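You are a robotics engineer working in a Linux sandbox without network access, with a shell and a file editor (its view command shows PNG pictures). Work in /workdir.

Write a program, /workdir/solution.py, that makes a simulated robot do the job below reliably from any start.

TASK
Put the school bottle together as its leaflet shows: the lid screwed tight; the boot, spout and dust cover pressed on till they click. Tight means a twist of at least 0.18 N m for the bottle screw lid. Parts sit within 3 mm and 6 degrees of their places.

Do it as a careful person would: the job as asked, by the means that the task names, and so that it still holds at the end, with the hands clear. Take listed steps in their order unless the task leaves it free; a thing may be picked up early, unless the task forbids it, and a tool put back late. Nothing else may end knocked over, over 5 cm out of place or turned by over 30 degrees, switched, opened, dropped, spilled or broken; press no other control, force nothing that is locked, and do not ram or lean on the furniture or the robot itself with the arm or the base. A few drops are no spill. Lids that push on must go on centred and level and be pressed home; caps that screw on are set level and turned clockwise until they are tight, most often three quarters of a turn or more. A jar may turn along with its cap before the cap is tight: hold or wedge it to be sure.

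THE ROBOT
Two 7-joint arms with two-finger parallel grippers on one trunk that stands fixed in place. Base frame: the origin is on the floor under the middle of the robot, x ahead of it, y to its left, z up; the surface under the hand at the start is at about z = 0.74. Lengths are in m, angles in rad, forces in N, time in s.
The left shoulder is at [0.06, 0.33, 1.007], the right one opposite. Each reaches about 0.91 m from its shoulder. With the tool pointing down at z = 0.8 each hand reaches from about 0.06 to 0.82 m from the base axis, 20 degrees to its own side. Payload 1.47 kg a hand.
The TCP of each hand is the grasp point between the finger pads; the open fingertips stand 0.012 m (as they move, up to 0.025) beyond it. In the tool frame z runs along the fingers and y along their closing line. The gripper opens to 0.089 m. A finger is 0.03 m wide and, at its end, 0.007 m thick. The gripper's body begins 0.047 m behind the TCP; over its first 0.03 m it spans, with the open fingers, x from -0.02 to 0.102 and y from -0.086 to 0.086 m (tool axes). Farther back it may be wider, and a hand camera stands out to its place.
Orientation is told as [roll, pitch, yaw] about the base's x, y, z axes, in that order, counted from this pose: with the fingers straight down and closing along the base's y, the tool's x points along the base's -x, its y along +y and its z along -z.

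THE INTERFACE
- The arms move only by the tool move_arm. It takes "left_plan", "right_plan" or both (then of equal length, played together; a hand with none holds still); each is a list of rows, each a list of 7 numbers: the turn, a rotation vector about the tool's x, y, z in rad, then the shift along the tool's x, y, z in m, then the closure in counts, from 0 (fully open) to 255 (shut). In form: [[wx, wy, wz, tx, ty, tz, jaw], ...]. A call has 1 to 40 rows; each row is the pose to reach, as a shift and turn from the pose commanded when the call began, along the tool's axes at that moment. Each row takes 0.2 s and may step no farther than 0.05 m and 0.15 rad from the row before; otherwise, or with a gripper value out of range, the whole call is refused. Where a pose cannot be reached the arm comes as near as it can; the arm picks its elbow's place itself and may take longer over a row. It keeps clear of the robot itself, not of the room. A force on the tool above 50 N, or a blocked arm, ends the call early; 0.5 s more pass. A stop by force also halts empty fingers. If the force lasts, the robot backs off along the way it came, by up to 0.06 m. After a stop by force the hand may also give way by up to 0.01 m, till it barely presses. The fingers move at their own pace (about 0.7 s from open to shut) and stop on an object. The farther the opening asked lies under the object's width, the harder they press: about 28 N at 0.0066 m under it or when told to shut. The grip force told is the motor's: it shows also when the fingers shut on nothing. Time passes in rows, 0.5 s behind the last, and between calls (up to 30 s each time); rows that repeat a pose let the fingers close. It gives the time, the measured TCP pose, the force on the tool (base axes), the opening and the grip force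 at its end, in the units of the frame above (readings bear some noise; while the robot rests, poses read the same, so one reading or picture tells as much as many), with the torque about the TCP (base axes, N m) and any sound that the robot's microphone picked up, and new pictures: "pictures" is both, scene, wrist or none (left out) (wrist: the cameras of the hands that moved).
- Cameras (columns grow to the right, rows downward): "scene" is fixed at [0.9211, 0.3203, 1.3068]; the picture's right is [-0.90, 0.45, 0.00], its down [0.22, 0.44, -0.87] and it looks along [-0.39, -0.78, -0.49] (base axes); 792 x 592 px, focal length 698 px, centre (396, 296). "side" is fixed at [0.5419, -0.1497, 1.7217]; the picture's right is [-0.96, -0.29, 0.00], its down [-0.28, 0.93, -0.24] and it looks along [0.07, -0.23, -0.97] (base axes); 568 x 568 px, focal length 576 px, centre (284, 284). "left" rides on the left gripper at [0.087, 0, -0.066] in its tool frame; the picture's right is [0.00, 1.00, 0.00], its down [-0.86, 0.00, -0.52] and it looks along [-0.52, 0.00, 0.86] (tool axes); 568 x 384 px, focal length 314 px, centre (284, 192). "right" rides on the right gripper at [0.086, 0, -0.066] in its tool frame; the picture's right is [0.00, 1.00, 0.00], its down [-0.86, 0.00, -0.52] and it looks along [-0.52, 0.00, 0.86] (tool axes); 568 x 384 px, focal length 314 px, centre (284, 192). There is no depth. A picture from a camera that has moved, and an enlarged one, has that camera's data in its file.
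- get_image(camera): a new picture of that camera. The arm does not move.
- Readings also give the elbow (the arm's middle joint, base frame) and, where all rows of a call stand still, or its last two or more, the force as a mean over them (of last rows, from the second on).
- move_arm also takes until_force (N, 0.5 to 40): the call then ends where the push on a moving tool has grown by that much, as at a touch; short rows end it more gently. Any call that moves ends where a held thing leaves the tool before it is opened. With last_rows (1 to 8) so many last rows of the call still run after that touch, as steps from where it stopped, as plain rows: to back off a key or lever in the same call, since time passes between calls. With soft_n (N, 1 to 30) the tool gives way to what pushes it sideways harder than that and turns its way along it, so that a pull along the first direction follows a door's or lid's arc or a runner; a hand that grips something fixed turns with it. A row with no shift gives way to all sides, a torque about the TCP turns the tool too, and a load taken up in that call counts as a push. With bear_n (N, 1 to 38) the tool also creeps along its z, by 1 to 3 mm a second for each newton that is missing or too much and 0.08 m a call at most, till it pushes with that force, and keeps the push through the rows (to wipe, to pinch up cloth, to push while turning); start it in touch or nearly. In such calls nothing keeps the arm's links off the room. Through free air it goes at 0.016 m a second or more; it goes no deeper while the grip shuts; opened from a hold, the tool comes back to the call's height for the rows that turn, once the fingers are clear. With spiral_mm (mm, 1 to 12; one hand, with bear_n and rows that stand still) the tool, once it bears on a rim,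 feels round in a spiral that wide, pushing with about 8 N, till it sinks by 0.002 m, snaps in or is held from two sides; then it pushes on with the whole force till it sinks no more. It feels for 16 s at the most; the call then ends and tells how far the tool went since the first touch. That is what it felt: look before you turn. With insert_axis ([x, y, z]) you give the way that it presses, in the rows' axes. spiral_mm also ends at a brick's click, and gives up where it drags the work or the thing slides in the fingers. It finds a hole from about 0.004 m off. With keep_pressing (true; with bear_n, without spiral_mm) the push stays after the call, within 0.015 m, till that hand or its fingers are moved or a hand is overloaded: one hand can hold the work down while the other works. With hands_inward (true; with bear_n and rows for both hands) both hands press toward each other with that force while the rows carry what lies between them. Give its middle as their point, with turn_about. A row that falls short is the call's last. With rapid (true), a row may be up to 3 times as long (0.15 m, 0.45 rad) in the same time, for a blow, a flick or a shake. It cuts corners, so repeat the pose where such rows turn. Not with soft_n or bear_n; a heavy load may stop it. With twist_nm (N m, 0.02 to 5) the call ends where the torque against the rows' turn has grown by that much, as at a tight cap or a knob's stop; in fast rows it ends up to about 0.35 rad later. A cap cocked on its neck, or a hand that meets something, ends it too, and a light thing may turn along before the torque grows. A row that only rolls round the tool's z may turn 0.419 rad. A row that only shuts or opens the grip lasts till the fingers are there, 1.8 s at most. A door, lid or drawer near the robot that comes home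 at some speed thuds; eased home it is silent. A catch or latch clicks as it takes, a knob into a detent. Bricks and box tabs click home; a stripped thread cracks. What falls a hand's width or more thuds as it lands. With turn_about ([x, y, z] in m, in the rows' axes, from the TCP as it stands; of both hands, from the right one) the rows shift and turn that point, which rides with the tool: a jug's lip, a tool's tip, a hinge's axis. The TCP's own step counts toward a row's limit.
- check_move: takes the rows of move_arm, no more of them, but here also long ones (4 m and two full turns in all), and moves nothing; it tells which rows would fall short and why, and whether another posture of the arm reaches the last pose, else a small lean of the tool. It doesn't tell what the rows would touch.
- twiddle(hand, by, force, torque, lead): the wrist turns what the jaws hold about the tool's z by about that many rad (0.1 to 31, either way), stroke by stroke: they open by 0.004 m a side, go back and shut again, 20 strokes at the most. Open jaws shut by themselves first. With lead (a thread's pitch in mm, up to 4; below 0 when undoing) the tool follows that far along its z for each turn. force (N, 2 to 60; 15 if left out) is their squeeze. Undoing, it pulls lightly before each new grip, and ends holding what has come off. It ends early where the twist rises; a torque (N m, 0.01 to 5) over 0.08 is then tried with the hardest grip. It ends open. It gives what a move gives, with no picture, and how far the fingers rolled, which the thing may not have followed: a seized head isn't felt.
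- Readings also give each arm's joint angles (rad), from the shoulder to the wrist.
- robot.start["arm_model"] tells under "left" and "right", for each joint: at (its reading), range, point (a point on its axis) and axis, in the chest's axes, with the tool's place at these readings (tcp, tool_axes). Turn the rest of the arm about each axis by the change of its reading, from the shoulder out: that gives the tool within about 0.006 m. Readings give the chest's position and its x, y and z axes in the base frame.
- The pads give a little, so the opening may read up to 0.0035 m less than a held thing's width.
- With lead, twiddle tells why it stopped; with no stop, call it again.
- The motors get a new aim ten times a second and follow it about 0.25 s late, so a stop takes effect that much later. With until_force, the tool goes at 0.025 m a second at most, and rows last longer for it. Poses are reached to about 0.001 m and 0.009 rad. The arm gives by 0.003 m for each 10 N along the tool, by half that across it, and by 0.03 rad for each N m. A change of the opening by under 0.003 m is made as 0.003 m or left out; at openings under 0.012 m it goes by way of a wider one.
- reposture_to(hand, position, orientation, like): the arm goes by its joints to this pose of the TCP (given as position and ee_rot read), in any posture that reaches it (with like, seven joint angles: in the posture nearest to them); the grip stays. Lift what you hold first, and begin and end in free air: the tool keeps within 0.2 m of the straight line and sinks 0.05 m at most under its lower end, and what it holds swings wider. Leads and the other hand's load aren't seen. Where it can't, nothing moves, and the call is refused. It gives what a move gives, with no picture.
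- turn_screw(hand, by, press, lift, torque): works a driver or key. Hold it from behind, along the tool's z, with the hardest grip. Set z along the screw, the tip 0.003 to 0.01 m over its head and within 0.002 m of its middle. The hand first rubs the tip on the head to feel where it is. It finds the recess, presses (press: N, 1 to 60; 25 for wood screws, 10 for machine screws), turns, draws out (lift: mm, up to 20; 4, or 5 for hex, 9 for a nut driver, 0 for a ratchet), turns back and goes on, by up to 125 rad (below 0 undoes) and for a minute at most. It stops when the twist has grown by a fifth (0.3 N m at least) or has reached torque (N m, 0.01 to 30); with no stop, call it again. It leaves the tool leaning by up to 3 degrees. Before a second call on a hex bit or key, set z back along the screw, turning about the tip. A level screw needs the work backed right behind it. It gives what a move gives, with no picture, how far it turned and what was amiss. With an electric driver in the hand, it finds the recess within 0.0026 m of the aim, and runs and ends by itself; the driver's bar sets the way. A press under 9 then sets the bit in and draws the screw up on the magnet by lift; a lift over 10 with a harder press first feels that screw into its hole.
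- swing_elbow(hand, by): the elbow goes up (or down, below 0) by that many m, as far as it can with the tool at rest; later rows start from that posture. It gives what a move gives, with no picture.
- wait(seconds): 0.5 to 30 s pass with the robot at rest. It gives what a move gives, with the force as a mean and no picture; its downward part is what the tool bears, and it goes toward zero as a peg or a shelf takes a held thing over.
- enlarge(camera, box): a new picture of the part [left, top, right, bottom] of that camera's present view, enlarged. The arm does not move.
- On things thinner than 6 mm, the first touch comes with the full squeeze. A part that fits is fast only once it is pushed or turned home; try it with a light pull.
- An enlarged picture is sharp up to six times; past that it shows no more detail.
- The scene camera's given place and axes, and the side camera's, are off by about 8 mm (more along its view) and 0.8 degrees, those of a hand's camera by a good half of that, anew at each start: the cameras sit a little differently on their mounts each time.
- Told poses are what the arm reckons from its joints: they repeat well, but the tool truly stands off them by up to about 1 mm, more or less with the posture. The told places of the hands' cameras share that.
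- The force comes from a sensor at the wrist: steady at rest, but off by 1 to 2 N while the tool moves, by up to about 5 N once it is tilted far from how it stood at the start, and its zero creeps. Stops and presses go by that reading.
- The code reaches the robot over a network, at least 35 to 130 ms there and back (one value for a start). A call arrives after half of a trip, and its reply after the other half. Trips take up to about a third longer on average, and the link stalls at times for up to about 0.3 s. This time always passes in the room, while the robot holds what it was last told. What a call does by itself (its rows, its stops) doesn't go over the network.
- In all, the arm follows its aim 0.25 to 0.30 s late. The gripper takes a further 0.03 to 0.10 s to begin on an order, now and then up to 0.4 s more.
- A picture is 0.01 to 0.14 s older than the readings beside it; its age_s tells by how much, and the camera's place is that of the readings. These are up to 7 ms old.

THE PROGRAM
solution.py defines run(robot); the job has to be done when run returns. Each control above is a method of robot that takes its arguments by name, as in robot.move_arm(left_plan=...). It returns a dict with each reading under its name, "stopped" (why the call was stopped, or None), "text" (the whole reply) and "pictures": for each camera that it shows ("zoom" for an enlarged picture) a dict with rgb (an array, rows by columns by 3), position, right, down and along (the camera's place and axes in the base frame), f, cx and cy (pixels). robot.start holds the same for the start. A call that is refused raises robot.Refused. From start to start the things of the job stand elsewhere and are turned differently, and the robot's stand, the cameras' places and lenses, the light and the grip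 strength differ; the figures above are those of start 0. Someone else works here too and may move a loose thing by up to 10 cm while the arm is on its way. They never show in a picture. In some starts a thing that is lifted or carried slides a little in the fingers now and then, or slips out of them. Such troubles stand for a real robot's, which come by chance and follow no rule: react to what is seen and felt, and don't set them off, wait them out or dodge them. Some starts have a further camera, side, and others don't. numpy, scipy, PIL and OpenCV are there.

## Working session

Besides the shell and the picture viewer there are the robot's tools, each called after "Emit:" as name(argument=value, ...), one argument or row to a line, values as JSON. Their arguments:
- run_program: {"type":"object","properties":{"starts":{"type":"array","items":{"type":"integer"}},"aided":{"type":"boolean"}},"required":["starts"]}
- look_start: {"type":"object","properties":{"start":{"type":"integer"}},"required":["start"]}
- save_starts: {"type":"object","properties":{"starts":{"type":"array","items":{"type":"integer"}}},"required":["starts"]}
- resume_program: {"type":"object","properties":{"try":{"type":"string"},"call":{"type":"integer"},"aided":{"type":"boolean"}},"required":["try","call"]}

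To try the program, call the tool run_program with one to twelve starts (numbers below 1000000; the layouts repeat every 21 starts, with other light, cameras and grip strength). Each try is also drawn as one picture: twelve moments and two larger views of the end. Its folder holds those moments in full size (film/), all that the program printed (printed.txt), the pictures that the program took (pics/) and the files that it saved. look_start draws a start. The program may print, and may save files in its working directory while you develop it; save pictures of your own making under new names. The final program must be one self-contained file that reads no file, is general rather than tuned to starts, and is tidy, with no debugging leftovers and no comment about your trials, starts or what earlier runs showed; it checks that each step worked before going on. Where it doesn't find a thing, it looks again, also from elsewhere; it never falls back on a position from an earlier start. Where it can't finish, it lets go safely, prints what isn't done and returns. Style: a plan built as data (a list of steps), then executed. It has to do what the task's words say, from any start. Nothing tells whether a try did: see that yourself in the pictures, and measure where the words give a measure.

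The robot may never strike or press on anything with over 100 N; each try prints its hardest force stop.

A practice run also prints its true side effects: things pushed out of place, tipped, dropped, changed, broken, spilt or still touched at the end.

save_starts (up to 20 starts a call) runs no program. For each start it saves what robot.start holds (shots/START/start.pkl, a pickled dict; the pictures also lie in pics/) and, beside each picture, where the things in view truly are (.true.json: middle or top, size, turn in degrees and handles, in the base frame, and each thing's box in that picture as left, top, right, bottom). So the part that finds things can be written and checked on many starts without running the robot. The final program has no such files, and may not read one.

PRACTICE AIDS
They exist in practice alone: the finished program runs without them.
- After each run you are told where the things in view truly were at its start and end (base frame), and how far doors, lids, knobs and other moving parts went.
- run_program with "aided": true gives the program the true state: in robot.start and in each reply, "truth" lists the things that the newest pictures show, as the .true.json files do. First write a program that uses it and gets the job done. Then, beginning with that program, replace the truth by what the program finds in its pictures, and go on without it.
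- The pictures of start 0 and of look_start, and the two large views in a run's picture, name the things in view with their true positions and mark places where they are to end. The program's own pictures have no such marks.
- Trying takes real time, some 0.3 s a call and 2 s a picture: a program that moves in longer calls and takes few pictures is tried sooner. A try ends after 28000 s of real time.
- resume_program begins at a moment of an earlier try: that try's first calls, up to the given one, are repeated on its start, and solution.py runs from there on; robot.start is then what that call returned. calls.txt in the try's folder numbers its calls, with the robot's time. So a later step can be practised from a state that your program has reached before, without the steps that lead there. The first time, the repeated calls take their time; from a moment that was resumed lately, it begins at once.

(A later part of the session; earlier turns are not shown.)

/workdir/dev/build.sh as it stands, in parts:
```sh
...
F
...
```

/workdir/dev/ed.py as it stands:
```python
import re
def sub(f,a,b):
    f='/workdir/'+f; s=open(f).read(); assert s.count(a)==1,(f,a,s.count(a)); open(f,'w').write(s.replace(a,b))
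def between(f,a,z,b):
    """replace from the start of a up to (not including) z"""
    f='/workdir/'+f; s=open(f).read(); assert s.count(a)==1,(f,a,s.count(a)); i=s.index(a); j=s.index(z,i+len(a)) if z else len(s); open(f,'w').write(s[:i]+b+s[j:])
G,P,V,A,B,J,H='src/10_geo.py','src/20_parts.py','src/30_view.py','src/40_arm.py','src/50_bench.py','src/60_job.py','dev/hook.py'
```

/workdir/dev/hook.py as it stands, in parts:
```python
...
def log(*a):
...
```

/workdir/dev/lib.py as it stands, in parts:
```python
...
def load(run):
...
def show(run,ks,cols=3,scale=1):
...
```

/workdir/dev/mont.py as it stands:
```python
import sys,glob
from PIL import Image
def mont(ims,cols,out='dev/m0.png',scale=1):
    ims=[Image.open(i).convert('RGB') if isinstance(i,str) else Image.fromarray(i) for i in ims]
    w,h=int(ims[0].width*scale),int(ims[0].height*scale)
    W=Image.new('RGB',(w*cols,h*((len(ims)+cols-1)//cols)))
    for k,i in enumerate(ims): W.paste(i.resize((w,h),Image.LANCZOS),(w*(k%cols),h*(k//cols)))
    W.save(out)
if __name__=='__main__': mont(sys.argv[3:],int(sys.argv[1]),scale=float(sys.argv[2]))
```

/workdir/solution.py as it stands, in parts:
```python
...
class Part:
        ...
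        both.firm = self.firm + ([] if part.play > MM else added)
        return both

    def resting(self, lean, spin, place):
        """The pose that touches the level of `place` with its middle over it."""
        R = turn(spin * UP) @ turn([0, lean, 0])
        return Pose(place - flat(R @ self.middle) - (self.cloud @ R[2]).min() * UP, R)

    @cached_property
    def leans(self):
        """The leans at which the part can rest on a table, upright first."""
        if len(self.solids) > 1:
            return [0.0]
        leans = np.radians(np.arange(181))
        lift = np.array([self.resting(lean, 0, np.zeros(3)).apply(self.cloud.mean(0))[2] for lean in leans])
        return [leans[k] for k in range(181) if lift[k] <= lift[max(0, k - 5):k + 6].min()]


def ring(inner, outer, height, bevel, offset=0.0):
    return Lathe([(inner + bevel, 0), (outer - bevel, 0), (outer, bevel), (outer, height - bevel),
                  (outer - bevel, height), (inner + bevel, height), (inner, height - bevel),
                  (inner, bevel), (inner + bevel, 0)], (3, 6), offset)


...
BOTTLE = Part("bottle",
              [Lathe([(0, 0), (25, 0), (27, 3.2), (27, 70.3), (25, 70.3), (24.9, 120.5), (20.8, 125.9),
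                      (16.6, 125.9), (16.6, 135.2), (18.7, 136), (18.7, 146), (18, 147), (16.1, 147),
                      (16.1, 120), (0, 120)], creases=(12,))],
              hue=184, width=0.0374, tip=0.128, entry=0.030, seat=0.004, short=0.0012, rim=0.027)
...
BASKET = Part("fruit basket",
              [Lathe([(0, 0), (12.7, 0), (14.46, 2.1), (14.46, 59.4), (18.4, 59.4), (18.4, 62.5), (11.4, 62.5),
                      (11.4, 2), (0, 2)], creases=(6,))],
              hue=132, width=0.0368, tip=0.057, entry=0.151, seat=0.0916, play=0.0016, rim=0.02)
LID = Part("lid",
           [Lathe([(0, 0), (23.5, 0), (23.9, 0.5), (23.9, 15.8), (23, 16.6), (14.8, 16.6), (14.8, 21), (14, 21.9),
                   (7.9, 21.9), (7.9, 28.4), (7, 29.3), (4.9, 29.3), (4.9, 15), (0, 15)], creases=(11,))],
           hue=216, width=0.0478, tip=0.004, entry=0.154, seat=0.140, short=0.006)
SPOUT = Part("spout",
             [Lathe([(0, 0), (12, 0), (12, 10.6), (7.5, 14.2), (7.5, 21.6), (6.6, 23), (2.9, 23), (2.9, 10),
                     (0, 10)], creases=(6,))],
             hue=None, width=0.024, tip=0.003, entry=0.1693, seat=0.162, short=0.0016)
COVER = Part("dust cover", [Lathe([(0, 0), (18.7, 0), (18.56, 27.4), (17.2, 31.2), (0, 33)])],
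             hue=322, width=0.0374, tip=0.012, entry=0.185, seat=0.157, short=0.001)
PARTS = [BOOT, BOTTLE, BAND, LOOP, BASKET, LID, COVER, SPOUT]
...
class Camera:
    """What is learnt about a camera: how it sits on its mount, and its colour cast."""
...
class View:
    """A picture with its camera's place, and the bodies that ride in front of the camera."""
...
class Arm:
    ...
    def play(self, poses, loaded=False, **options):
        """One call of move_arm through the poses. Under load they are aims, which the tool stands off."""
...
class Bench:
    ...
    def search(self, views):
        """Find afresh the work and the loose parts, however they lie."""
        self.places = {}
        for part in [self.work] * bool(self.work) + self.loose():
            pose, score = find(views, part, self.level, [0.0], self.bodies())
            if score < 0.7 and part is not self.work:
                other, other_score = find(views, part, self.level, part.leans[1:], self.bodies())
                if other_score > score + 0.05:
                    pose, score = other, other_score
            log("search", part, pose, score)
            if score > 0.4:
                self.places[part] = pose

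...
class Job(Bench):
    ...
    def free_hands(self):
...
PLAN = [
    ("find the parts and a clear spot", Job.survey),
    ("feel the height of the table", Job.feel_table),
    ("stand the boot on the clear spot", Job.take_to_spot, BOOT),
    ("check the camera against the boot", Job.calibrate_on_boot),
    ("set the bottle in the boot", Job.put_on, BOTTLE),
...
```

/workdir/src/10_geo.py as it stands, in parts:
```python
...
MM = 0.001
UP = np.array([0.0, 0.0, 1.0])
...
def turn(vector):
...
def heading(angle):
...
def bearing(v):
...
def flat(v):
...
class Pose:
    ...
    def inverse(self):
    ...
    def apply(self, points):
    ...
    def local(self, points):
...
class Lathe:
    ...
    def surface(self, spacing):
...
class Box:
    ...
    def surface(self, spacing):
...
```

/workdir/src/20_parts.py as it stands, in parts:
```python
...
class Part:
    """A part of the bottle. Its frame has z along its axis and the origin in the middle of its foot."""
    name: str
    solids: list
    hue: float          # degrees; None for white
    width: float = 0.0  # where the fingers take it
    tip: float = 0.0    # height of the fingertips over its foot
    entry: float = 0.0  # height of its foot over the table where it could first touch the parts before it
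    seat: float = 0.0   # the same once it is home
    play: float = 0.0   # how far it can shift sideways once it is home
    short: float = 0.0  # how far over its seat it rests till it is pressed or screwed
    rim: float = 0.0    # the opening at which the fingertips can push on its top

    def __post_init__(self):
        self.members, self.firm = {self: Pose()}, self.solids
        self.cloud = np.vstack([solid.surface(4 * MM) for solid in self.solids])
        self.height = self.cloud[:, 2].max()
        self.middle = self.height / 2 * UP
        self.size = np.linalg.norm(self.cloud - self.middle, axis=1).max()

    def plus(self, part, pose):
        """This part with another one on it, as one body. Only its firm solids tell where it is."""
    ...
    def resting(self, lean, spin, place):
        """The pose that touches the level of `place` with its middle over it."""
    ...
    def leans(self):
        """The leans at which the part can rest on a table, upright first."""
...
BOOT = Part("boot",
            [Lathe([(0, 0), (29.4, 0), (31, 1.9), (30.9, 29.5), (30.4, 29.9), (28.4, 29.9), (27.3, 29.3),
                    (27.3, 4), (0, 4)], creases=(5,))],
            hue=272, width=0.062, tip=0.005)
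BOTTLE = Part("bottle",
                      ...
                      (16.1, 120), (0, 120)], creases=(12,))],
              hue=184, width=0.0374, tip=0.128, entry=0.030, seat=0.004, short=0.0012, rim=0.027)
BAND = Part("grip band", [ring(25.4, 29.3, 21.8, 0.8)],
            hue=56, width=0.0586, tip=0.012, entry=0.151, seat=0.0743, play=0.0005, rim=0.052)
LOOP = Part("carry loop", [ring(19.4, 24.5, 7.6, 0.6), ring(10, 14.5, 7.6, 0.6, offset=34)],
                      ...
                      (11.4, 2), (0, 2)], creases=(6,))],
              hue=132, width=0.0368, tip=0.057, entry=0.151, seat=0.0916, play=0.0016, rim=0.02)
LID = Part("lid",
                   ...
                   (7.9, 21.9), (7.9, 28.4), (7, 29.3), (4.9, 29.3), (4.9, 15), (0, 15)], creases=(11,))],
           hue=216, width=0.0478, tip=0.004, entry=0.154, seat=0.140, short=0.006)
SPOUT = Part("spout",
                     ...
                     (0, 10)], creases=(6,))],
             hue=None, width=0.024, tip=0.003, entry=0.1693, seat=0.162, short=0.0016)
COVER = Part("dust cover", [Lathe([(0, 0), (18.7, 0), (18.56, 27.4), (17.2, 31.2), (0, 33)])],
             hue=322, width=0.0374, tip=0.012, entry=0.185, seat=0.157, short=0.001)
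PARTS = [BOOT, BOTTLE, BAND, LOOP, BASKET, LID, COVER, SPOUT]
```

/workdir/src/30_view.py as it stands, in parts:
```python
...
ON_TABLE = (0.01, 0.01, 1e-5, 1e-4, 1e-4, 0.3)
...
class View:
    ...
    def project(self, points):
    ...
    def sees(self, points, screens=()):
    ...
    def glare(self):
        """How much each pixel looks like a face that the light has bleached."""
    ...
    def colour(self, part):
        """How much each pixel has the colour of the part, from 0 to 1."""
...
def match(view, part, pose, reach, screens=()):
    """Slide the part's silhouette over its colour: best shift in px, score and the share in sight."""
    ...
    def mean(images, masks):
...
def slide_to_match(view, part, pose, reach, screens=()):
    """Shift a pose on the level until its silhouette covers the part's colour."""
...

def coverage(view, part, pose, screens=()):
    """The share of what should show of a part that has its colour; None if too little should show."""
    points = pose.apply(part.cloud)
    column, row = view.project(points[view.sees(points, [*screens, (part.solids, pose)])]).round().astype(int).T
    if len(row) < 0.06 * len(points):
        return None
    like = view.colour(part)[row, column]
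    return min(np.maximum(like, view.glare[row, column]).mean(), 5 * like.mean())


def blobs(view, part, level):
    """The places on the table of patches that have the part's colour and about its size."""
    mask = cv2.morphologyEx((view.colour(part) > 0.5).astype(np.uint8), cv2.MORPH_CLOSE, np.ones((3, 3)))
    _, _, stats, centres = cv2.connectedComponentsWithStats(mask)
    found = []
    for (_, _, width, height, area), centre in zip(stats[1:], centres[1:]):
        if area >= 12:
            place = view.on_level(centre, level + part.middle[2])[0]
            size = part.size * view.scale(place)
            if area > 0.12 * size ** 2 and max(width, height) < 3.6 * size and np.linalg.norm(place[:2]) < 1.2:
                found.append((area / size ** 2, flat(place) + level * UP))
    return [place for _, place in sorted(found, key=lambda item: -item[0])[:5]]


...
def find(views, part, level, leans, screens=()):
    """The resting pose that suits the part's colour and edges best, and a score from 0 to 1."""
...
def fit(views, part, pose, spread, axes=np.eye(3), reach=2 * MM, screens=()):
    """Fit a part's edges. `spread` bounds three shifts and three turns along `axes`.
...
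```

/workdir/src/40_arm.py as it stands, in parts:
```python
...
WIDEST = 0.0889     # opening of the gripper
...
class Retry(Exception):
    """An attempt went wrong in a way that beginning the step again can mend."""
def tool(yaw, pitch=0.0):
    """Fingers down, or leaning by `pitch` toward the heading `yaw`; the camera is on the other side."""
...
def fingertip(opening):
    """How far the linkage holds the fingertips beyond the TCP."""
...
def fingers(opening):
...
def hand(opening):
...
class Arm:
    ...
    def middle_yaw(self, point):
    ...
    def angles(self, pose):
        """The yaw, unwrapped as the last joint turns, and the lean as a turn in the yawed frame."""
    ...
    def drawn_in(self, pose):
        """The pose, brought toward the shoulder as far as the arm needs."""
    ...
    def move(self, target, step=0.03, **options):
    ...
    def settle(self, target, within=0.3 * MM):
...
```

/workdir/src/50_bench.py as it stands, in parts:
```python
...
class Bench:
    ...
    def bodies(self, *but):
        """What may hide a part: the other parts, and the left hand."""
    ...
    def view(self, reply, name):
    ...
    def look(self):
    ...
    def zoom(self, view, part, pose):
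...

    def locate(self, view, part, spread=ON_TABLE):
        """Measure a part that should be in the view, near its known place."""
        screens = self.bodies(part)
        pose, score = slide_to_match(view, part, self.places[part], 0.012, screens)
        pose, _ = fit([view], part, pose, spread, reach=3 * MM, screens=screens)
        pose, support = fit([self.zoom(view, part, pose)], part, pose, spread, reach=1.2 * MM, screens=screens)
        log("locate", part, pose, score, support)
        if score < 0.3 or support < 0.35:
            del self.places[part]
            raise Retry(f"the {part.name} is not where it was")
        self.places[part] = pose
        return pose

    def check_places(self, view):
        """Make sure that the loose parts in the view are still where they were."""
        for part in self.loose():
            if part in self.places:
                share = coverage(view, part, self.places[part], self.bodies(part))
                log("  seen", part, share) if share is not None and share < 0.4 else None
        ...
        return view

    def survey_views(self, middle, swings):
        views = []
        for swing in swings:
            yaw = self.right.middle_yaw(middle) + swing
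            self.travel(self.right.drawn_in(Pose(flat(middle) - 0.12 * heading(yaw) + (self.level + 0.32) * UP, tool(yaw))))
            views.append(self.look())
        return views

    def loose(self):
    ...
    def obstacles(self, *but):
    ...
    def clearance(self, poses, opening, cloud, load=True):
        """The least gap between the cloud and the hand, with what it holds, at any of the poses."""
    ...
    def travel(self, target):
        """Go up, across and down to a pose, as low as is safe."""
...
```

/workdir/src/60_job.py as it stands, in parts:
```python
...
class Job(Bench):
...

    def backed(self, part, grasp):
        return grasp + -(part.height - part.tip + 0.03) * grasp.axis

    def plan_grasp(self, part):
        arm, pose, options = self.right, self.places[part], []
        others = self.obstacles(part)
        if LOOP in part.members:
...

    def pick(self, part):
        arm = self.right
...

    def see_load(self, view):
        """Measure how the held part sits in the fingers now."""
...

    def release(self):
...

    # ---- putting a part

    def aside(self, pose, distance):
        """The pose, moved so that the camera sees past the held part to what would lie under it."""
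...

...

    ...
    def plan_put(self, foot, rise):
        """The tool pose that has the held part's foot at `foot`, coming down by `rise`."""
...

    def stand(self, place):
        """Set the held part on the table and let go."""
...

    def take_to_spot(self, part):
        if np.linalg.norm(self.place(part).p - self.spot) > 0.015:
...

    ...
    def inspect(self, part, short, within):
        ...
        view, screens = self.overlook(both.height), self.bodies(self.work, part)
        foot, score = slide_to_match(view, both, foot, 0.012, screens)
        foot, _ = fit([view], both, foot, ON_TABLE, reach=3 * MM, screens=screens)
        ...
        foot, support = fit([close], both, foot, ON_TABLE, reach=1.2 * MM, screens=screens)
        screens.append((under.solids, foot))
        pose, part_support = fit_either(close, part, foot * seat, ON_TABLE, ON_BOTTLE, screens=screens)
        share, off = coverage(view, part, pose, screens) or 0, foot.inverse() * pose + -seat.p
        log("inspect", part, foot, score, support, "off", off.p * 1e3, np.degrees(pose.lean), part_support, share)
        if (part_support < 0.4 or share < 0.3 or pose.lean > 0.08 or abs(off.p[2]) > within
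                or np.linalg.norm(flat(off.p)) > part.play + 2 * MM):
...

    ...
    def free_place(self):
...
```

View /workdir/dev/m0.png

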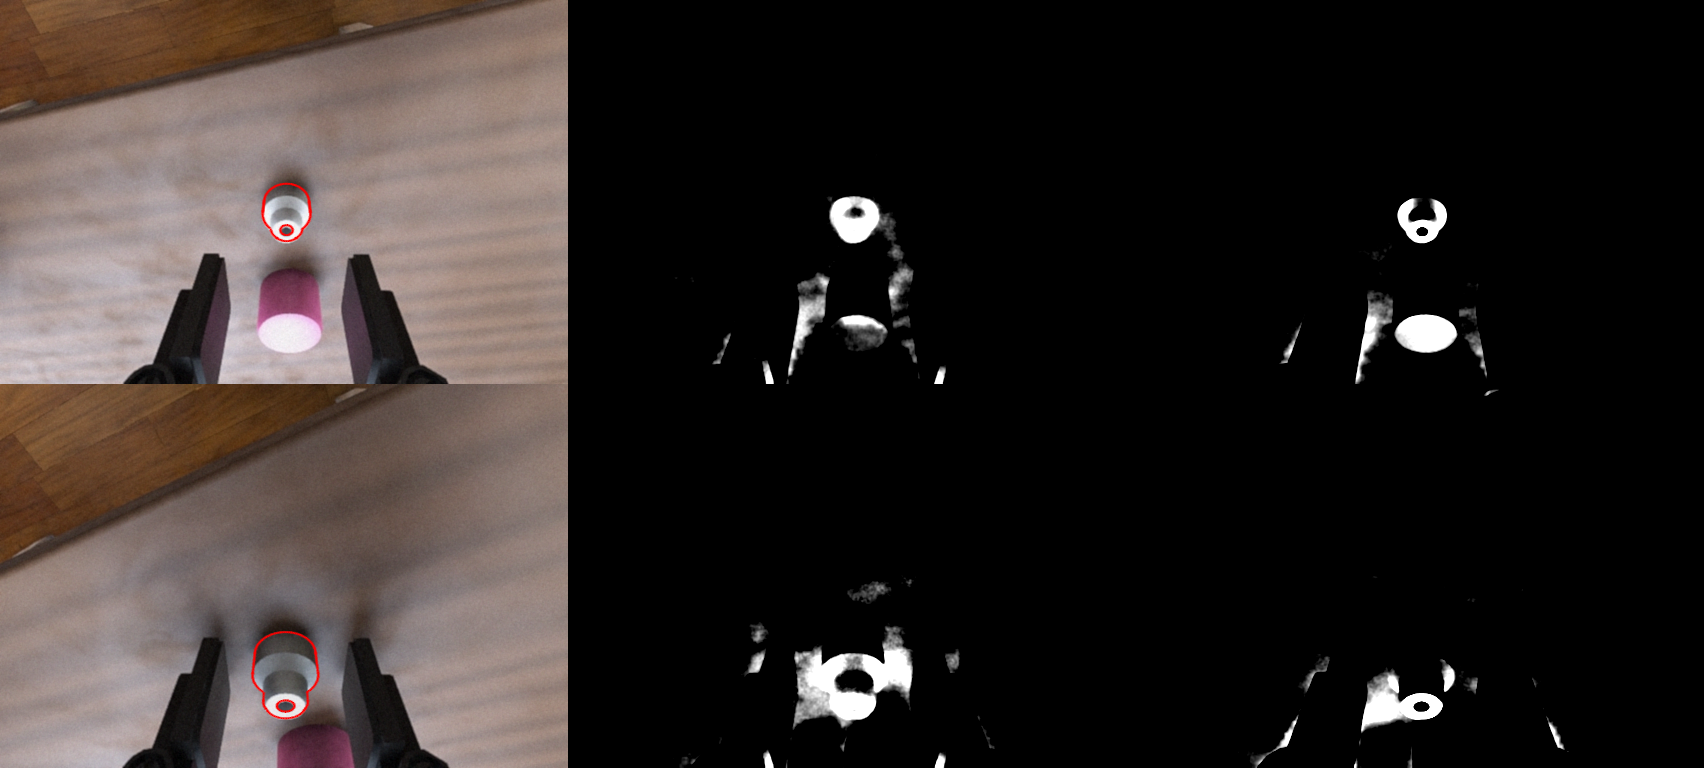

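```bash
cd /workdir/dev; cat > e1.py <<'E'
from ed import *
between(B,'    def locate(self, view, part, spread=ON_TABLE):','    def check_places','''    def measure(self, view, part, pose, screens):
        """Fit a part that rests near a pose: the pose, the support of its edges, and the close view."""
        starts = [pose, slide_to_match(view, part, pose, 0.012, screens)[0]]
        pose, _ = max((fit([view], part, start, ON_TABLE, reach=3 * MM, screens=screens) for start in starts),
                      key=lambda item: item[1])
        close = self.zoom(view, part, pose)
        return *fit([close], part, pose, ON_TABLE, reach=1.2 * MM, screens=screens), close

    def locate(self, view, part):
        """Measure a part that should be in the view, near its known place."""
        screens = self.bodies(part)
        pose, support, _ = self.measure(view, part, self.place(part), screens)
        share = coverage(view, part, pose, screens)
        log("locate", part, pose, share, support)
        if support < 0.35 or share is not None and share < 0.25:
            del self.places[part]
            raise Retry(f"the {part.name} is not where it was")
        self.places[part] = pose
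        return pose

''')
between(J,'        foot, score = slide_to_match(view, both, foot, 0.012, screens)','        screens.append((under','''        foot, support, close = self.measure(view, both, foot, screens)
''')
sub(J,'log("inspect", part, foot, score, support,','log("inspect", part, foot, support,')
between(V,'def coverage(view, part, pose, screens=()):','def blobs','''def coverage(view, part, pose, screens=()):
    """The share of what should show of a part that has its colour; None if too little should show."""
    likes, glares = [], []
    for member, place in part.members.items():
        points = (pose * place).apply(member.cloud)
        column, row = view.project(points[view.sees(points, [*screens, (part.solids, pose)])]).round().astype(int).T
        likes.extend(view.colour(member)[row, column])
        glares.extend(view.glare[row, column])
    if len(likes) < 0.06 * len(part.cloud):
        return None
    return min(np.maximum(likes, glares).mean(), 5 * np.mean(likes))


''')
E
python e1.py; cd ..; cat > dev/t1.py <<'E'
from lib import *
# offline check of coverage for every locate picture of the last runs
import collections
R=collections.defaultdict(list)
for run in ('028_start2','028_start3','028_start5','028_start6'):
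    V=load(run)
    for l in open('runs/%s/log.txt'%run):
        m=re.match(r'\s*\d+/(\d+)\s+locate (.*?) \[(\S+) (\S+) (\S+)\]',l)
        if m and V[int(m[1])-1].e['kind']=='right':
            v=V[int(m[1])-1]; part=[p for p in v.places if p.name==m[2]][0]
            sc=[(p.solids,q) for p,q in v.places.items() if p is not part]
            pose=v.places[part]
            starts=[pose,slide_to_match(v,part,pose,.012,sc)[0]]
            f=[fit([v],part,s,ON_TABLE,reach=3*MM,screens=sc) for s in starts]
            b=max(f,key=lambda i:i[1])
            c=coverage(v,part,b[0],sc)
            R[part.name].append('%.2f/%.2f/%s'%(f[0][1],f[1][1],c if c is None else '%.2f'%c))
for k,v in R.items(): print(k,' '.join(v))
E
python dev/t1.py
```

```text
boot 0.94/0.94/1.00 0.48/0.48/1.00 0.85/0.85/0.96 0.76/0.76/1.00 0.39/0.39/1.00 0.87/0.87/0.99 0.91/0.91/0.95 0.91/0.91/0.95 0.83/0.83/0.92 0.80/0.80/1.00 0.64/0.64/1.00 0.93/0.93/0.98
bottle 0.88/0.88/0.94 0.81/0.81/0.93 0.84/0.85/0.98 0.79/0.79/0.98 0.90/0.90/0.95 0.89/0.89/0.95 0.88/0.88/0.90 0.87/0.87/0.90
assembled bottle 0.73/0.74/0.88 0.79/0.79/0.69 0.65/0.65/0.54 0.81/0.81/0.81 0.62/0.63/0.70 0.90/0.90/0.91 0.72/0.72/0.73 0.58/0.58/0.57 0.86/0.86/0.77 0.76/0.76/0.78 0.91/0.91/0.90 0.92/0.92/0.89 0.71/0.71/0.68 0.51/0.51/0.55
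grip band 0.95/0.95/0.85 0.80/0.80/0.85 0.91/0.91/0.98 0.63/0.63/0.97 0.87/0.87/0.92 0.49/0.49/0.91 0.89/0.89/0.86 0.74/0.74/0.85
carry loop 0.60/0.60/0.56 0.65/0.65/0.63 0.76/0.76/0.82 0.78/0.78/0.82 0.62/0.62/0.47 0.62/0.62/0.72 0.54/0.54/0.73 0.68/0.68/0.74
fruit basket 0.98/0.98/0.73 0.98/0.98/0.70 0.96/0.96/0.78 0.92/0.92/0.77 1.00/1.00/0.69 1.00/1.00/0.73 0.97/0.97/0.72 0.96/0.96/0.70
lid 0.89/0.89/0.92 0.74/0.74/0.95 0.96/0.96/0.93 0.79/0.79/0.94 0.88/0.88/0.90 0.89/0.89/0.91
spout 1.00/1.00/0.99 0.94/0.94/1.00 0.97/0.97/0.99 0.89/0.89/0.99 0.72/0.29/0.66 0.75/0.75/0.67 0.75/0.17/0.57 0.73/0.29/0.63
dust cover 0.97/0.97/0.96 0.67/0.67/0.96 0.97/0.97/0.98 0.74/0.74/0.98
```

```bash
cd /workdir; grep -hE "inspect|either|load " runs/028_start2/log.txt runs/028_start6/log.txt | cut -c1-190 | head -90; ls runs/028_start5 runs/028_start5/film
```

```text
 79/20    either [0.11 -0.89 -0.00] [0.09 0.00 0.00] 0.94 [0.43 -0.91 -0.48] [0.10 -0.04 0.00] 0.96
 79/20  load bottle 0.94 0.94
 91/23    either [0.06 0.10 -0.00] [-0.00 0.00 -0.00] 0.78 [-0.45 -0.27 -0.33] [-0.16 0.34 -0.00] 0.94
 91/23  inspect bottle [601.3 -191.5 740.0] 0.87 0.84 off [-0.41 0.34 -0.33] 0.38 0.94 0.92 T[602 -190 745] tilt 0
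112/27    either [0.09 0.15 -0.00] [-0.00 0.00 0.00] 0.82 [-0.34 -0.25 -0.47] [-0.16 0.36 0.00] 0.95
112/27  inspect bottle [602.0 -190.8 740.0] 0.89 0.86 off [-0.42 0.05 -0.47] 0.40 0.95 0.93 T[603 -190 744] tilt 0
134/33    either [0.63 -0.81 -0.00] [0.04 0.01 -0.00] 0.67 [1.55 -0.75 -0.89] [0.25 0.61 -0.00] 0.79
134/33  load grip band 0.79 0.86
146/36    either [-0.06 0.03 -0.00] [0.00 0.00 0.00] 0.78 [-0.30 0.09 -0.68] [1.10 1.83 0.00] 0.88
146/36  inspect grip band [602.9 -191.3 740.0] 0.84 0.72 off [-0.29 -0.12 -0.68] 2.15 0.88 0.75 T[603 -190 814] tilt 0
168/42    either [-0.33 -0.73 -0.00] [0.36 -0.02 -0.00] 0.82 [-0.10 -0.72 -0.30] [0.25 -0.17 0.00] 0.82
168/42  load carry loop 0.82 0.64
181/45    either [0.73 0.55 -0.00] [0.00 -0.00 -0.00] 0.51 [0.58 0.25 -0.51] [-0.46 0.24 0.00] 0.53
181/45  inspect carry loop [602.0 -191.2 740.0] 0.82 0.76 off [0.90 0.19 -0.00] 0.0169 0.51 0.31 T[604 -190 869] tilt 0
203/51    either [0.42 -0.97 -0.00] [0.24 0.01 0.00] 0.98 [0.79 -0.97 -0.56] [0.25 -0.09 0.00] 0.97
203/51  load fruit basket 0.98 0.69
242/54    either [-0.18 -0.22 -0.00] [-0.00 -0.00 0.00] 0.97 [0.02 -0.54 -0.13] [-0.22 -0.23 0.00] 0.97
242/54  inspect fruit basket [601.1 -196.9 740.0] 0.71 0.81 off [-0.28 0.01 -0.00] 0.0166 0.97 0.85 T[601 -196 831] tilt 0
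265/60    either [-0.88 -0.69 -0.00] [0.07 -0.00 -0.00] 0.71 [-0.28 -0.65 -1.00] [0.02 -0.26 -0.00] 0.87
265/60  load lid 0.87 0.85
277/63    either [0.27 0.75 -0.00] [0.00 0.00 -0.00] 0.89 [0.48 0.54 -0.59] [-0.20 0.54 -0.00] 0.96
277/63  inspect lid [601.1 -196.7 740.0] 0.74 0.62 off [0.66 -0.44 -0.00] 0.0183 0.89 0.81 T[602 -195 886] tilt 0
340/69    either [0.06 0.26 -0.00] [0.00 -0.00 0.00] 0.91 [0.05 0.28 -0.05] [0.20 -0.04 0.00] 0.93
340/69  inspect lid [600.6 -196.7 740.0] 0.63 0.63 off [0.20 -0.18 0.00] 0.0206 0.91 0.84 T[602 -195 880] tilt 0
365/75    either [-0.48 -0.65 -0.00] [-0.65 0.01 0.00] 0.67 [0.57 -0.75 -1.30] [-0.01 0.96 0.00] 0.88
365/75  load spout 0.88 0.89
384/78    either [0.35 0.45 -0.00] [-0.00 0.00 -0.00] 1.00 [0.08 0.51 -0.45] [-0.25 -0.11 0.00] 1.00
384/78  inspect spout [599.0 -198.3 740.0] 0.43 0.77 off [0.33 -0.46 -0.00] 0.0233 1.00 0.90 T[600 -196 902] tilt 0
403/82    either [-0.58 0.73 0.00] [-0.00 0.00 -0.00] 1.00 [-0.11 0.47 1.21] [0.24 1.22 -0.00] 1.00
403/82  inspect spout [599.1 -198.1 740.0] 0.45 0.82 off [0.81 0.47 0.00] 0.0249 1.00 0.84 T[600 -196 902] tilt 0
423/88    either [-1.20 -0.58 -0.00] [-0.34 -0.19 0.00] 0.51 [-0.89 0.51 -0.89] [-5.4 -1.1 0.0] 0.83
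423/88  load dust cover 0.83 0.93
442/91    either [0.12 1.44 0.00] [-0.00 0.00 -0.00] 0.68 [-0.10 0.67 1.47] [-0.82 0.22 -0.00] 0.99
442/91  inspect dust cover [600.6 -199.1 740.0] 0.51 0.41 off [0.65 -0.21 1.47] 0.87 0.99 0.85 T[601 -197 899] tilt 0
469/95    either [0.24 1.39 0.00] [-0.00 -0.00 0.00] 0.99 [0.04 0.70 1.18] [-1.52 0.44 -0.00] 0.99
469/95  inspect dust cover [600.7 -199.0 740.0] 0.58 0.53 off [1.24 -0.67 0.00] 0.0251 0.99 0.84 T[601 -197 897] tilt 0
 78/20    either [0.08 -0.34 -0.00] [-0.12 0.00 -0.01] 0.85 [0.28 -0.30 -0.61] [-0.17 -0.17 -0.02] 0.99
 78/20  load bottle 0.99 0.92
 91/23    either [-0.02 -0.13 -0.00] [0.00 0.00 0.00] 0.92 [0.00 -0.12 -0.45] [0.15 -0.07 -0.00] 0.93
 91/23  inspect bottle [410.4 -410.4 740.0] 0.89 0.93 off [-0.00 -0.13 -0.00] 0.0015 0.92 0.91 T[411 -410 745] tilt 0
114/27    either [0.01 -0.04 -0.00] [0.00 0.00 0.00] 0.95 [0.03 0.10 -0.29] [0.15 -0.04 -0.00] 0.95
114/27  inspect bottle [410.7 -410.4 740.0] 0.92 0.95 off [0.02 -0.04 -0.00] 0.0029 0.95 0.93 T[411 -410 744] tilt 0
136/33    either [0.60 -0.61 -0.00] [-0.14 -0.02 0.00] 0.56 [2.56 -0.75 -1.56] [-0.03 0.57 0.01] 0.78
136/33  load grip band 0.78 0.81
151/36    either [0.36 -0.56 -0.00] [0.00 0.00 0.00] 0.69 [0.30 -0.31 -1.07] [2.70 1.13 0.00] 0.94
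151/36  inspect grip band [410.8 -410.6 740.0] 0.88 0.73 off [0.37 -0.23 -1.07] 2.93 0.94 0.81 T[411 -410 814] tilt 0
173/42    either [0.34 -0.82 -0.01] [0.59 -0.00 0.00] 0.69 [0.85 -0.68 -0.66] [-0.12 -0.29 -0.00] 0.81
173/42  load carry loop 0.81 0.77
185/45    either [0.11 -0.30 -0.00] [0.00 0.00 0.00] 0.68 [-0.26 -0.58 -0.80] [-0.19 -0.07 -0.00] 0.64
185/45  inspect carry loop [410.6 -410.7 740.0] 0.69 0.74 off [0.30 -0.11 -0.00] 0.0043 0.68 0.68 T[411 -410 869] tilt 0
204/51    either [1.11 -0.69 -0.00] [-0.00 -0.01 -0.00] 0.91 [1.48 -0.65 -0.39] [-0.06 -0.07 -0.01] 0.96
204/51  load fruit basket 0.91 0.72
218/54    either [0.07 -0.41 -0.00] [0.00 -0.00 -0.00] 0.90 [-0.41 -0.78 -0.79] [0.12 -0.08 -0.00] 0.95
218/54  inspect fruit basket [410.5 -410.8 740.0] 0.67 0.72 off [0.34 -0.25 -0.00] 0.0048 0.90 0.77 T[411 -411 831] tilt 0
237/60    either [0.24 -0.72 -0.00] [0.21 0.00 0.00] 0.57 [1.00 -0.69 -1.08] [-0.09 -0.24 0.00] 0.89
237/60  load lid 0.89 0.86
250/63    either [-0.27 0.03 -0.00] [0.00 -0.00 -0.00] 0.88 [0.00 -0.31 -0.54] [-0.02 -0.18 -0.00] 0.92
250/63  inspect lid [411.5 -409.5 740.0] 0.75 0.64 off [-0.27 0.06 -0.00] 0.0052 0.88 0.82 T[411 -409 886] tilt 0
307/69    either [0.21 -0.03 0.00] [0.00 0.00 -0.00] 0.98 [0.31 0.06 0.15] [0.28 0.04 -0.00] 0.97
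307/69  inspect lid [411.7 -410.0 740.0] 0.69 0.62 off [0.07 -0.20 0.00] 0.0048 0.98 0.83 T[412 -409 880] tilt 0
runs/028_start5:
calls.txt
film
film.png
log.txt
pics
pics.pkl
printed.txt
solution.py
states.pkl

runs/028_start5/film:
00_0s.png
01_17s.png
02_74s.png
03_92s.png
04_115s.png
05_139s.png
06_165s.png
07_195s.png
08_238s.png
09_281s.png
10_332s.png
11_393s.png
```

```bash
cd /workdir; sed -n '/hang the fruit/,$p' runs/028_start5/log.txt | cut -c1-160 | head -30; cat > dev/t1.py <<'E'
from lib import *
V=load('028_start5')
for t in V[52].e['read']['truth']:
    if 'basket' in t['name']: print(t)
for t in V[2].e['read']['truth']:
    if 'basket' in t['name']: print(t)
for p in PARTS: print(p.name,np.degrees(p.leans))
E
python dev/t1.py; sed -n 195,203p runs/028_start5/calls.txt | cut -c1-250; grep -l check_move runs/*/solution.py | head
```

```text
182/45  == hang the fruit basket in the mouth
182/45  grasp fruit basket 0.80 [0.00 0.00 0.00] 0.0003
188/47  locate fruit basket [710.8 -330.8 739.6] 0.86 0.99 T[711 -332 740] tilt 0
193/49  locate fruit basket [710.6 -330.6 739.6] 0.87 0.99 T[711 -332 740] tilt 0
197/49  closed fruit basket 0.0360 27.60 [-0.30 0.10 0.20]
200/49     ! heard: thud stopped in row 5 (right hand): the held thing left the tool; the commanded pose is now the measured one
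201/49  RETRY what was held has slipped out
216/53  search assembled bottle [609.7 -209.6 739.6] 0.61 T[610 -210 744] tilt 0
216/53  search fruit basket [676.8 -303.8 753.9] lean 86.0 0.79 T[707 -316 729] tilt 86
216/53  search lid [515.4 -492.5 739.6] 0.74 T[515 -493 740] tilt 0
216/53  search dust cover [538.6 -300.2 772.3] lean 180.0 0.75 T[538 -300 740] tilt 0
216/53  search spout [790.9 -256.4 739.6] 0.65 T[791 -259 740] tilt 0
216/53  RETRY the fruit basket is not upright
231/57  search assembled bottle [609.6 -209.4 739.6] 0.63 T[610 -210 744] tilt 0
231/57  search fruit basket [676.9 -304.0 753.9] lean 86.0 0.81 T[707 -316 729] tilt 86
231/57  search lid [515.5 -492.8 739.6] 0.76 T[515 -493 740] tilt 0
231/57  search dust cover [537.8 -299.9 739.6] 0.71 T[538 -300 740] tilt 0
231/57  search spout [791.0 -256.6 739.6] 0.66 T[791 -259 740] tilt 0
231/57  RETRY the fruit basket is not upright
cpu 182
{'name': 'fruit basket insert', 'centre': [0.707, -0.316, 0.757], 'size': [0.037, 0.037, 0.062], 'yaw': -104.0, 'tilt': 86, 'foot_top_z': [0.729, 0.784]}
{'name': 'fruit basket insert', 'centre': [0.711, -0.332, 0.771], 'size': [0.037, 0.037, 0.062], 'yaw': -63.0, 'tilt': 0, 'foot_top_z': [0.74, 0.802]}
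boot [  0.  90. 180.]
bottle [  0.  92. 180.]
grip band [  0.  90. 180.]
carry loop [0.]
fruit basket [  0.  86. 180.]
lid [  0.  90. 142. 180.]
dust cover [  0.  90. 180.]
spout [  0.  90. 112. 180.]
195 309.4 s move_arm
196 310.4 s move_arm
197 311.6 s move_arm
198 312.5 s move_arm
199 314.7 s move_arm
200 316.2 s move_arm
201 317.4 s move_arm
202 318.5 s move_arm
203 319.5 s move_arm
```

```bash
cd /workdir/dev; cat > e1.py <<'E'
from ed import *
sub(P,'''    tip: float = 0.0    # height of the fingertips over its foot
''','''    tip: float = 0.0    # height of the fingertips over its foot
    waist: float = 0.0  # the height at which the fingers take it when it has fallen over
''')
sub(P,'''        self.size = np.linalg.norm(self.cloud - self.middle, axis=1).max()
''','''        self.size = np.linalg.norm(self.cloud - self.middle, axis=1).max()
        self.girth = 2 * self.cloud[np.abs(self.cloud[:, 2] - self.waist) < 3 * MM, 0].max()
''')
sub(P,'hue=272, width=0.062, tip=0.005)','hue=272, width=0.062, tip=0.005, waist=0.015)')
sub(P,'tip=0.128, entry','tip=0.128, waist=0.095, entry')
sub(P,'width=0.0586, tip=0.012,','width=0.0586, tip=0.012, waist=0.011,')
sub(P,'tip=0.057, entry','tip=0.057, waist=0.03, entry')
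sub(P,'tip=0.004, entry','tip=0.004, waist=0.01, entry')
sub(P,'tip=0.003, entry','tip=0.003, waist=0.007, entry')
sub(P,'width=0.0374, tip=0.012,','width=0.0374, tip=0.012, waist=0.017,')

between(J,'    def backed(self, part, grasp):','    def plan_grasp','''    def backed(self, part, grasp):
        """The pose from which the fingers go straight in to the grasp."""
        behind = grasp.local(self.places[part].apply(part.cloud))[:, 2].min()
        return grasp + (behind - fingertip(part.width) - 0.03) * grasp.axis

''')
between(J,'    def pick(self, part):','    def see_load','''    def take(self, part, planned, width):
        """Grip the part as planned, wherever the camera now shows it, and lift it."""
        arm, grip = self.right, self.places[part].inverse() * planned
        arm.opening = min(WIDEST, part.width + 0.02)
        self.travel(self.backed(part, planned))
        grasp = self.locate(self.check_places(self.look()), part) * grip
        arm.move(self.backed(part, grasp))
        if not arm.move(grasp, step=0.005, until_force=6):
            raise Retry(f"the hand met something on its way to the {part.name}")
        pose = self.locate(self.look(), part)
        arm.settle(pose * grip, 0.5 * MM)
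        arm.grip(width - (0.018 if part is BOOT else 0.012))
        log("closed", part, arm.width, arm.squeeze, arm.force)
        del self.places[part]
        if arm.squeeze < 3 or not arm.opening < arm.width < width + 0.003:
            raise Retry(f"the {part.name} is not between the fingers")
        self.held, self.in_hand = part, arm.pose.inverse() * pose
        self.in_hand.p[1] -= self.in_hand.apply(part.middle)[1]
        if not arm.move(arm.pose + 0.012 * UP):
            raise Retry(f"the {part.name} did not come up")

    def pick(self, part):
        self.set_upright(part)
        self.take(part, self.plan_grasp(part), part.width)

    # ---- a part that has fallen over

    def turning_grips(self, part, lean):
        """Grips on a part that lies at a lean, each with the most upright pose that it can set down. Best first."""
        tips, body = (np.vstack([box.surface(1) for box in boxes]) for boxes in (fingers(part.girth), hand(part.girth)[4:]))

        def headroom(pose):
            if pose.lean < np.pi - 1.21:
                return -1
            return min(pose.apply(tips)[:, 2].min() - MM, pose.apply(body)[:, 2].min() - 0.008)

        fallen, options = part.resting(lean, 0, 0 * UP), []
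        ends = [part.resting(less, 0, 0 * UP) for less in np.arange(0, lean - 0.5, 0.1)]
        for yaw, pitch, across, depth in itertools.product((0, np.pi), np.arange(-1.2, 1.21, 0.1),
                                                           (-0.008, 0, 0.008), (0.004, 0.008, 0.012)):
            R = tool(yaw, pitch)
            grasp = Pose(fallen.apply(part.waist * UP) - R @ [across, 0, fingertip(part.girth) - depth], R)
            grip = fallen.inverse() * grasp
            if headroom(grasp) > 0 and self.clearance([grip], part.girth + 0.004, part.cloud) > 0.0015:
                end = next((end for end in ends if headroom(end * grip) > -0.006), None)
                if end:
                    drop = max(0, -headroom(end * grip))
                    options.append((end.lean + 20 * drop + 10 * (abs(across) - depth), grip, end + drop * UP))
        return [option[1:] for option in sorted(options, key=lambda option: option[0])]

    def plan_turn(self, part, place):
        """Tool poses to take a fallen part and to set it down at `place`, as upright as the hand can turn it."""
        arm, pose = self.right, self.places[part]
        others, opening = np.vstack([self.obstacles(part), self.clutter]), min(WIDEST, part.width + 0.02)
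        spins = np.arange(0, 2 * np.pi, 0.3) if pose.lean > 3 else [bearing(pose.axis)]
        sideways = arm.middle_yaw(place) + np.add.outer([0, 0.4, -0.4, 0.8, -0.8], [np.pi / 2, -np.pi / 2]).ravel()

        def first_free(poses):
            ways = ([pose, pose + -0.06 * pose.axis, pose + 0.05 * UP] for pose in poses)
            return next((way[0] for way in ways if all(map(arm.reaches, way))
                         and self.clearance(way, opening, others) > 0.006), None)

        centre = flat(pose.apply(part.middle)) + self.level * UP
        for grip, end in self.turning_grips(part, pose.lean):
            grasp = first_free(part.resting(pose.lean, spin, centre) * grip for spin in spins)
            put = grasp and first_free(Pose(place, turn(spin * UP)) * end * grip for spin in sideways)
            if put:
                log("turn", part, np.degrees(pose.lean), np.degrees(end.lean), arm.angles(grasp), arm.swing(grasp), arm.angles(put), arm.swing(put), grip.inverse().apply(part.waist * UP) * 1e3)
                return grasp, put
        raise Retry(f"no way to take the fallen {part.name}")

    def set_upright(self, part):
        """Turn a fallen part back on its foot, with a new grip for each quarter turn."""
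        for _ in range(4):
            if self.place(part).lean < 0.2:
                return
            place = self.free_place()
            grasp, put = self.plan_turn(part, place)
            self.take(part, grasp, part.girth)
            self.set_down(put, 0.04)
            self.examine(part, place)
        raise Retry(f"the {part.name} does not stay upright")

    # ---- putting a part

''')
sub(J,'''    # ---- putting a part

    def aside''','''    def aside''')
between(J,'    def stand(self, place):','    def take_to_spot','''    def set_down(self, put, rise):
        """Lower the hand to a pose, or till what it holds meets the table, and let go."""
        self.travel(put + rise * UP)
        self.right.move(put + -0.003 * UP, step=0.002, until_force=3)
        log("stand", (self.right.pose.p - put.p) * 1e3, self.right.width)
        self.release()

    def stand(self, place):
        part, pose = self.held, Pose(place, self.plan_put(place, 0.02))
        self.set_down(pose * self.in_hand.inverse(), 0.02)
        self.places[part] = pose

''')
sub(J,'if (part_support < 0.4 or share < 0.3 or','if (part_support < 0.35 or share < 0.15 or')
sub(B,'''    def survey_views(self, middle, swings):
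        views = []
        for swing in swings:
            yaw = self.right.middle_yaw(middle) + swing
            self.travel(self.right.drawn_in(Pose(flat(middle) - 0.12 * heading(yaw) + (self.level + 0.32) * UP, tool(yaw))))
            views.append(self.look())
        return views
''','''    def look_from(self, point, swing, height):
        """Look at a point of the table from above, with the last joint turned by `swing`."""
        yaw = self.right.middle_yaw(point) + swing
        self.right.opening = WIDEST
        self.travel(self.right.drawn_in(Pose(flat(point) - 0.37 * height * heading(yaw) + (self.level + height) * UP, tool(yaw))))
        return self.look()

    def survey_views(self, middle, swings):
        return [self.look_from(middle, swing, 0.32) for swing in swings]

    def examine(self, part, point):
        """Look closely from three sides at a part that may have fallen over, and find how it lies."""
        self.places.pop(part, None)
        views = []
        for swing in (-2.1, 0.0, 2.1):
            view = self.look_from(point, swing, 0.14)
            views += [view, self.zoom(view, part, Pose(point))]
        pose, score = find(views[::2], part, self.level, part.leans, self.bodies())
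        log("search", part, pose, score)
        if score < 0.4:
            raise Retry(f"the {part.name} is not where it was")
        self.places[part] = pose
''')
E
python e1.py; cd ..; cat > dev/t1.py <<'E'
from lib import *
def log(*a): pass
class J(Job):
    def __init__(s): s.held=None
j=J()
for p in PARTS:
    for lean in p.leans[1:]:
        t=time.time(); o=j.turning_grips(p,lean)
        f=p.resting(lean,0,0*UP)
        print(p.name,'%.1f'%(p.girth*1e3),round(np.degrees(lean)),len(o),'%.1fs'%(time.time()-t),[('%d %d->%d'%(np.degrees(e.lean),180-np.degrees((f*g).lean),180-np.degrees((e*g).lean)),(g.inverse().apply(p.waist*UP)*1e3).round().tolist(),round(1e3*e.apply(p.cloud)[:,2].min())) for g,e in o[:2]])
E
python dev/t1.py
```

```text
boot 61.9 90 257 0.6s [('0 68->21', [-0.0, 0.0, 12.0], 0), ('0 63->26', [-0.0, 0.0, 12.0], 0)]
boot 61.9 180 142 0.2s [('74 63->42', [-8.0, 0.0, 16.0], 0), ('74 63->42', [-8.0, 0.0, 12.0], 2)]
bottle 49.9 92 176 0.6s [('0 45->46', [-0.0, 0.0, 11.0], 0), ('0 40->51', [-0.0, 0.0, 11.0], 0)]
bottle 49.9 180 17 0.8s [('45 68->65', [-0.0, 0.0, 11.0], 0), ('45 68->65', [0.0, 0.0, 15.0], 0)]
grip band 58.6 90 253 0.3s [('0 68->21', [0.0, 0.0, 17.0], 0), ('0 63->26', [-0.0, 0.0, 17.0], 1)]
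grip band 58.6 180 67 0.1s [('74 63->42', [-8.0, 0.0, 17.0], 1), ('80 34->65', [8.0, -0.0, 17.0], 0)]
fruit basket 28.9 86 165 0.3s [('0 17->68', [0.0, -0.0, 17.0], 0), ('0 22->63', [0.0, -0.0, 17.0], 0)]
fruit basket 28.9 180 269 0.5s [('68 45->65', [0.0, -0.0, 21.0], 0), ('68 68->42', [-0.0, 0.0, 21.0], 1)]
lid 47.8 90 234 0.3s [('0 63->26', [-0.0, 0.0, 19.0], 2), ('0 57->32', [-0.0, 0.0, 19.0], 3)]
lid 47.8 142 200 0.3s [('40 63->38', [-0.0, 0.0, 15.0], 0), ('40 34->67', [0.0, -0.0, 15.0], 2)]
lid 47.8 180 201 0.2s [('74 63->42', [0.0, 0.0, 19.0], 0), ('74 63->42', [0.0, 0.0, 15.0], 3)]
dust cover 37.2 90 195 0.2s [('0 51->38', [0.0, 0.0, 16.0], 1), ('0 34->55', [-0.0, 0.0, 16.0], 2)]
dust cover 37.2 180 157 0.2s [('80 34->65', [0.0, -0.0, 20.0], 0), ('74 40->65', [8.0, 0.0, 20.0], 3)]
spout 24.0 90 78 0.1s [('5 63->21', [-8.0, 0.0, 21.0], 5), ('5 17->67', [-8.0, -0.0, 21.0], 6)]
spout 24.0 112 91 0.1s [('22 28->60', [-0.0, 0.0, 21.0], 6), ('22 63->26', [-8.0, 0.0, 21.0], 4)]
spout 24.0 180 159 0.1s [('80 34->65', [0.0, -0.0, 21.0], 5), ('80 63->36', [-8.0, 0.0, 21.0], 6)]
```

```bash
cd /workdir/dev; cat > e1.py <<'E'
from ed import *
between(P,'''
    @cached_property
    def leans''','''

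def ring''','')
sub(P,'''    waist: float = 0.0 ''','''    leans: tuple = ()   # degrees at which it can rest when it has fallen over
    waist: float = 0.0 ''')
sub(P,'hue=272, width=0.062, tip=0.005, waist','hue=272, width=0.062, tip=0.005, leans=(90, 180), waist')
sub(P,'tip=0.128, waist=0.095, entry','tip=0.128, leans=(90,), waist=0.095,\n              entry')
sub(P,'tip=0.012, waist=0.011, entry','tip=0.012, leans=(90,), waist=0.011,\n            entry')
sub(P,'tip=0.057, waist=0.03, entry','tip=0.057, leans=(86, 180), waist=0.03,\n              entry')
sub(P,'tip=0.004, waist=0.01, entry','tip=0.004, leans=(90, 142, 180), waist=0.01,\n           entry')
sub(P,'tip=0.003, waist=0.007, entry','tip=0.003, leans=(90, 112, 180), waist=0.007,\n             entry')
sub(P,'tip=0.012, waist=0.017, entry','tip=0.012, leans=(90, 180), waist=0.017,\n             entry')
sub(B,'part.leans[1:]','np.radians(part.leans)')
sub(B,'find(views[::2], part, self.level, part.leans,','find(views[::2], part, self.level, np.radians([0, *part.leans]),')
E
python e1.py; cat > drop.py <<'E'


def _drop(job,part,pitch,height,show=False):
    arm=job.right
    job.pick(part)
    if show:
        eye=np.array(job.robot.start['pictures']['scene']['position'])
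        p=np.array([.55,-.15,1.1]); yaw=bearing(eye-p)
        job.travel(Pose(p,tool(yaw+np.pi)))
        arm.move(Pose(p,tool(yaw+np.pi,-1.45)))
        arm.play([arm.pose]*2)
        v=View(job.robot.get_image(camera='scene')['pictures']['scene'],Camera('s'))
        c=v.project((arm.pose*job.in_hand).p)
        job.robot.enlarge(camera='scene',box=[int(x) for x in (c[0]-66,c[1]-49,c[0]+66,c[1]+49)])
        arm.move(Pose(p,tool(yaw+np.pi)))
    place=job.free_place()
    yaw=arm.middle_yaw(place)+_RNG.choice([-1,1])*_RNG.uniform(0,1.7)
    job.travel(Pose(place+height*UP,tool(yaw,-pitch)))
    arm.grip(WIDEST); job.held=None
    job.robot.wait(seconds=3)
    arm.move(arm.pose+.1*UP)
    job.search(job.survey_views(arm.shoulder + [0.56, 0, 0], (-2.6, -1.3, 0.0, 1.4)))
    job.examine(part,flat(job.place(part).apply(part.middle))+job.level*UP)
    job.set_upright(part)
_RNG=np.random.default_rng(1)
ATTEMPTS=1
def _try(job,*a):
    try: _drop(job,*a)
    except (Retry,job.robot.Refused) as e:
        log('RETRY',str(e)); job.free_hands(); job.search(job.survey_views(job.right.shoulder + [0.56, 0, 0], (-2.6, -1.3, 0.0, 1.4)))
PLAN[2:]=[('drop %s'%a[0].name,_try,*a) for a in [(COVER,1.2,.08,True),(SPOUT,1.2,.08,True),(LID,1.3,.1,True),(BASKET,.8,.06),(BOTTLE,.6,.13),(BOOT,1.35,.07)]]
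E
cd ..; dev/build.sh; cat dev/drop.py >> solution.py
```

```text
 1555 77352 solution.py
```

Emit:
run_program(
  starts=[3],
  aided=true,
)

```text
start 3: the program ran to its end; ended at 363 s after 165 calls; force stops 0; side effects: none; picture: runs/029_start3/film.png
truly, at the start (base frame, m): bottle boot middle [0.701, -0.393, 0.755], turned -102.0 degrees; grip band middle [0.569, -0.544, 0.751], turned -15.0 degrees; carry loop middle [0.463, -0.422, 0.744], turned -127.0 degrees; fruit basket insert middle [0.773, -0.277, 0.771], turned -55.0 degrees; school bottle middle [0.864, -0.217, 0.813], turned -163.0 degrees; bottle screw lid middle [0.613, -0.429, 0.755], turned -139.0 degrees; drinking spout middle [0.697, -0.247, 0.752], turned -122.0 degrees; dust cover middle [0.508, -0.314, 0.757], turned -152.0 degrees; green felt marker middle [0.302, -0.588, 0.748], turned -41.0 degrees; pink felt marker middle [0.338, -0.624, 0.748], turned -48.0 degrees; red felt marker middle [0.382, -0.669, 0.748], turned -43.0 degrees; blue felt marker middle [0.419, -0.705, 0.748], turned -49.0 degrees; yellow marker cap middle [0.238, -0.692, 0.759], turned -45.0 degrees; purple marker cap middle [0.194, -0.648, 0.759], turned -45.0 degrees; pink marker cap middle [0.198, -0.731, 0.759], turned -45.0 degrees; red marker cap middle [0.154, -0.687, 0.759], turned -45.0 degrees
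truly, at the end (base frame, m): bottle boot middle [0.701, -0.393, 0.755], turned -102.0 degrees; grip band middle [0.569, -0.544, 0.751], turned -15.0 degrees; carry loop middle [0.463, -0.422, 0.744], turned -127.0 degrees; fruit basket insert middle [0.773, -0.277, 0.771], turned -55.0 degrees; school bottle middle [0.864, -0.217, 0.813], turned -163.0 degrees; bottle screw lid middle [0.613, -0.429, 0.755], turned -139.0 degrees; drinking spout middle [0.487, -0.292, 0.751], turned 103.0 degrees; dust cover middle [0.653, -0.141, 0.758], turned 63.0 degrees; packed supply bin middle [0.673, 0.43, 0.906], turned -51.0 degrees; pink felt marker middle [0.338, -0.624, 0.748], turned -48.0 degrees; green felt marker middle [0.302, -0.588, 0.748], turned -41.0 degrees; red felt marker middle [0.382, -0.669, 0.748], turned -43.0 degrees; school bottle leaflet middle [0.866, -0.6, 0.873], turned -131.0 degrees; backpack middle [0.632, 0.379, 0.796], turned 135.0 degrees; blue felt marker middle [0.419, -0.705, 0.748], turned -49.0 degrees
drop spout: the right arm fell short
not done: drop spout; drop lid; drop fruit basket; drop bottle; drop boot
```

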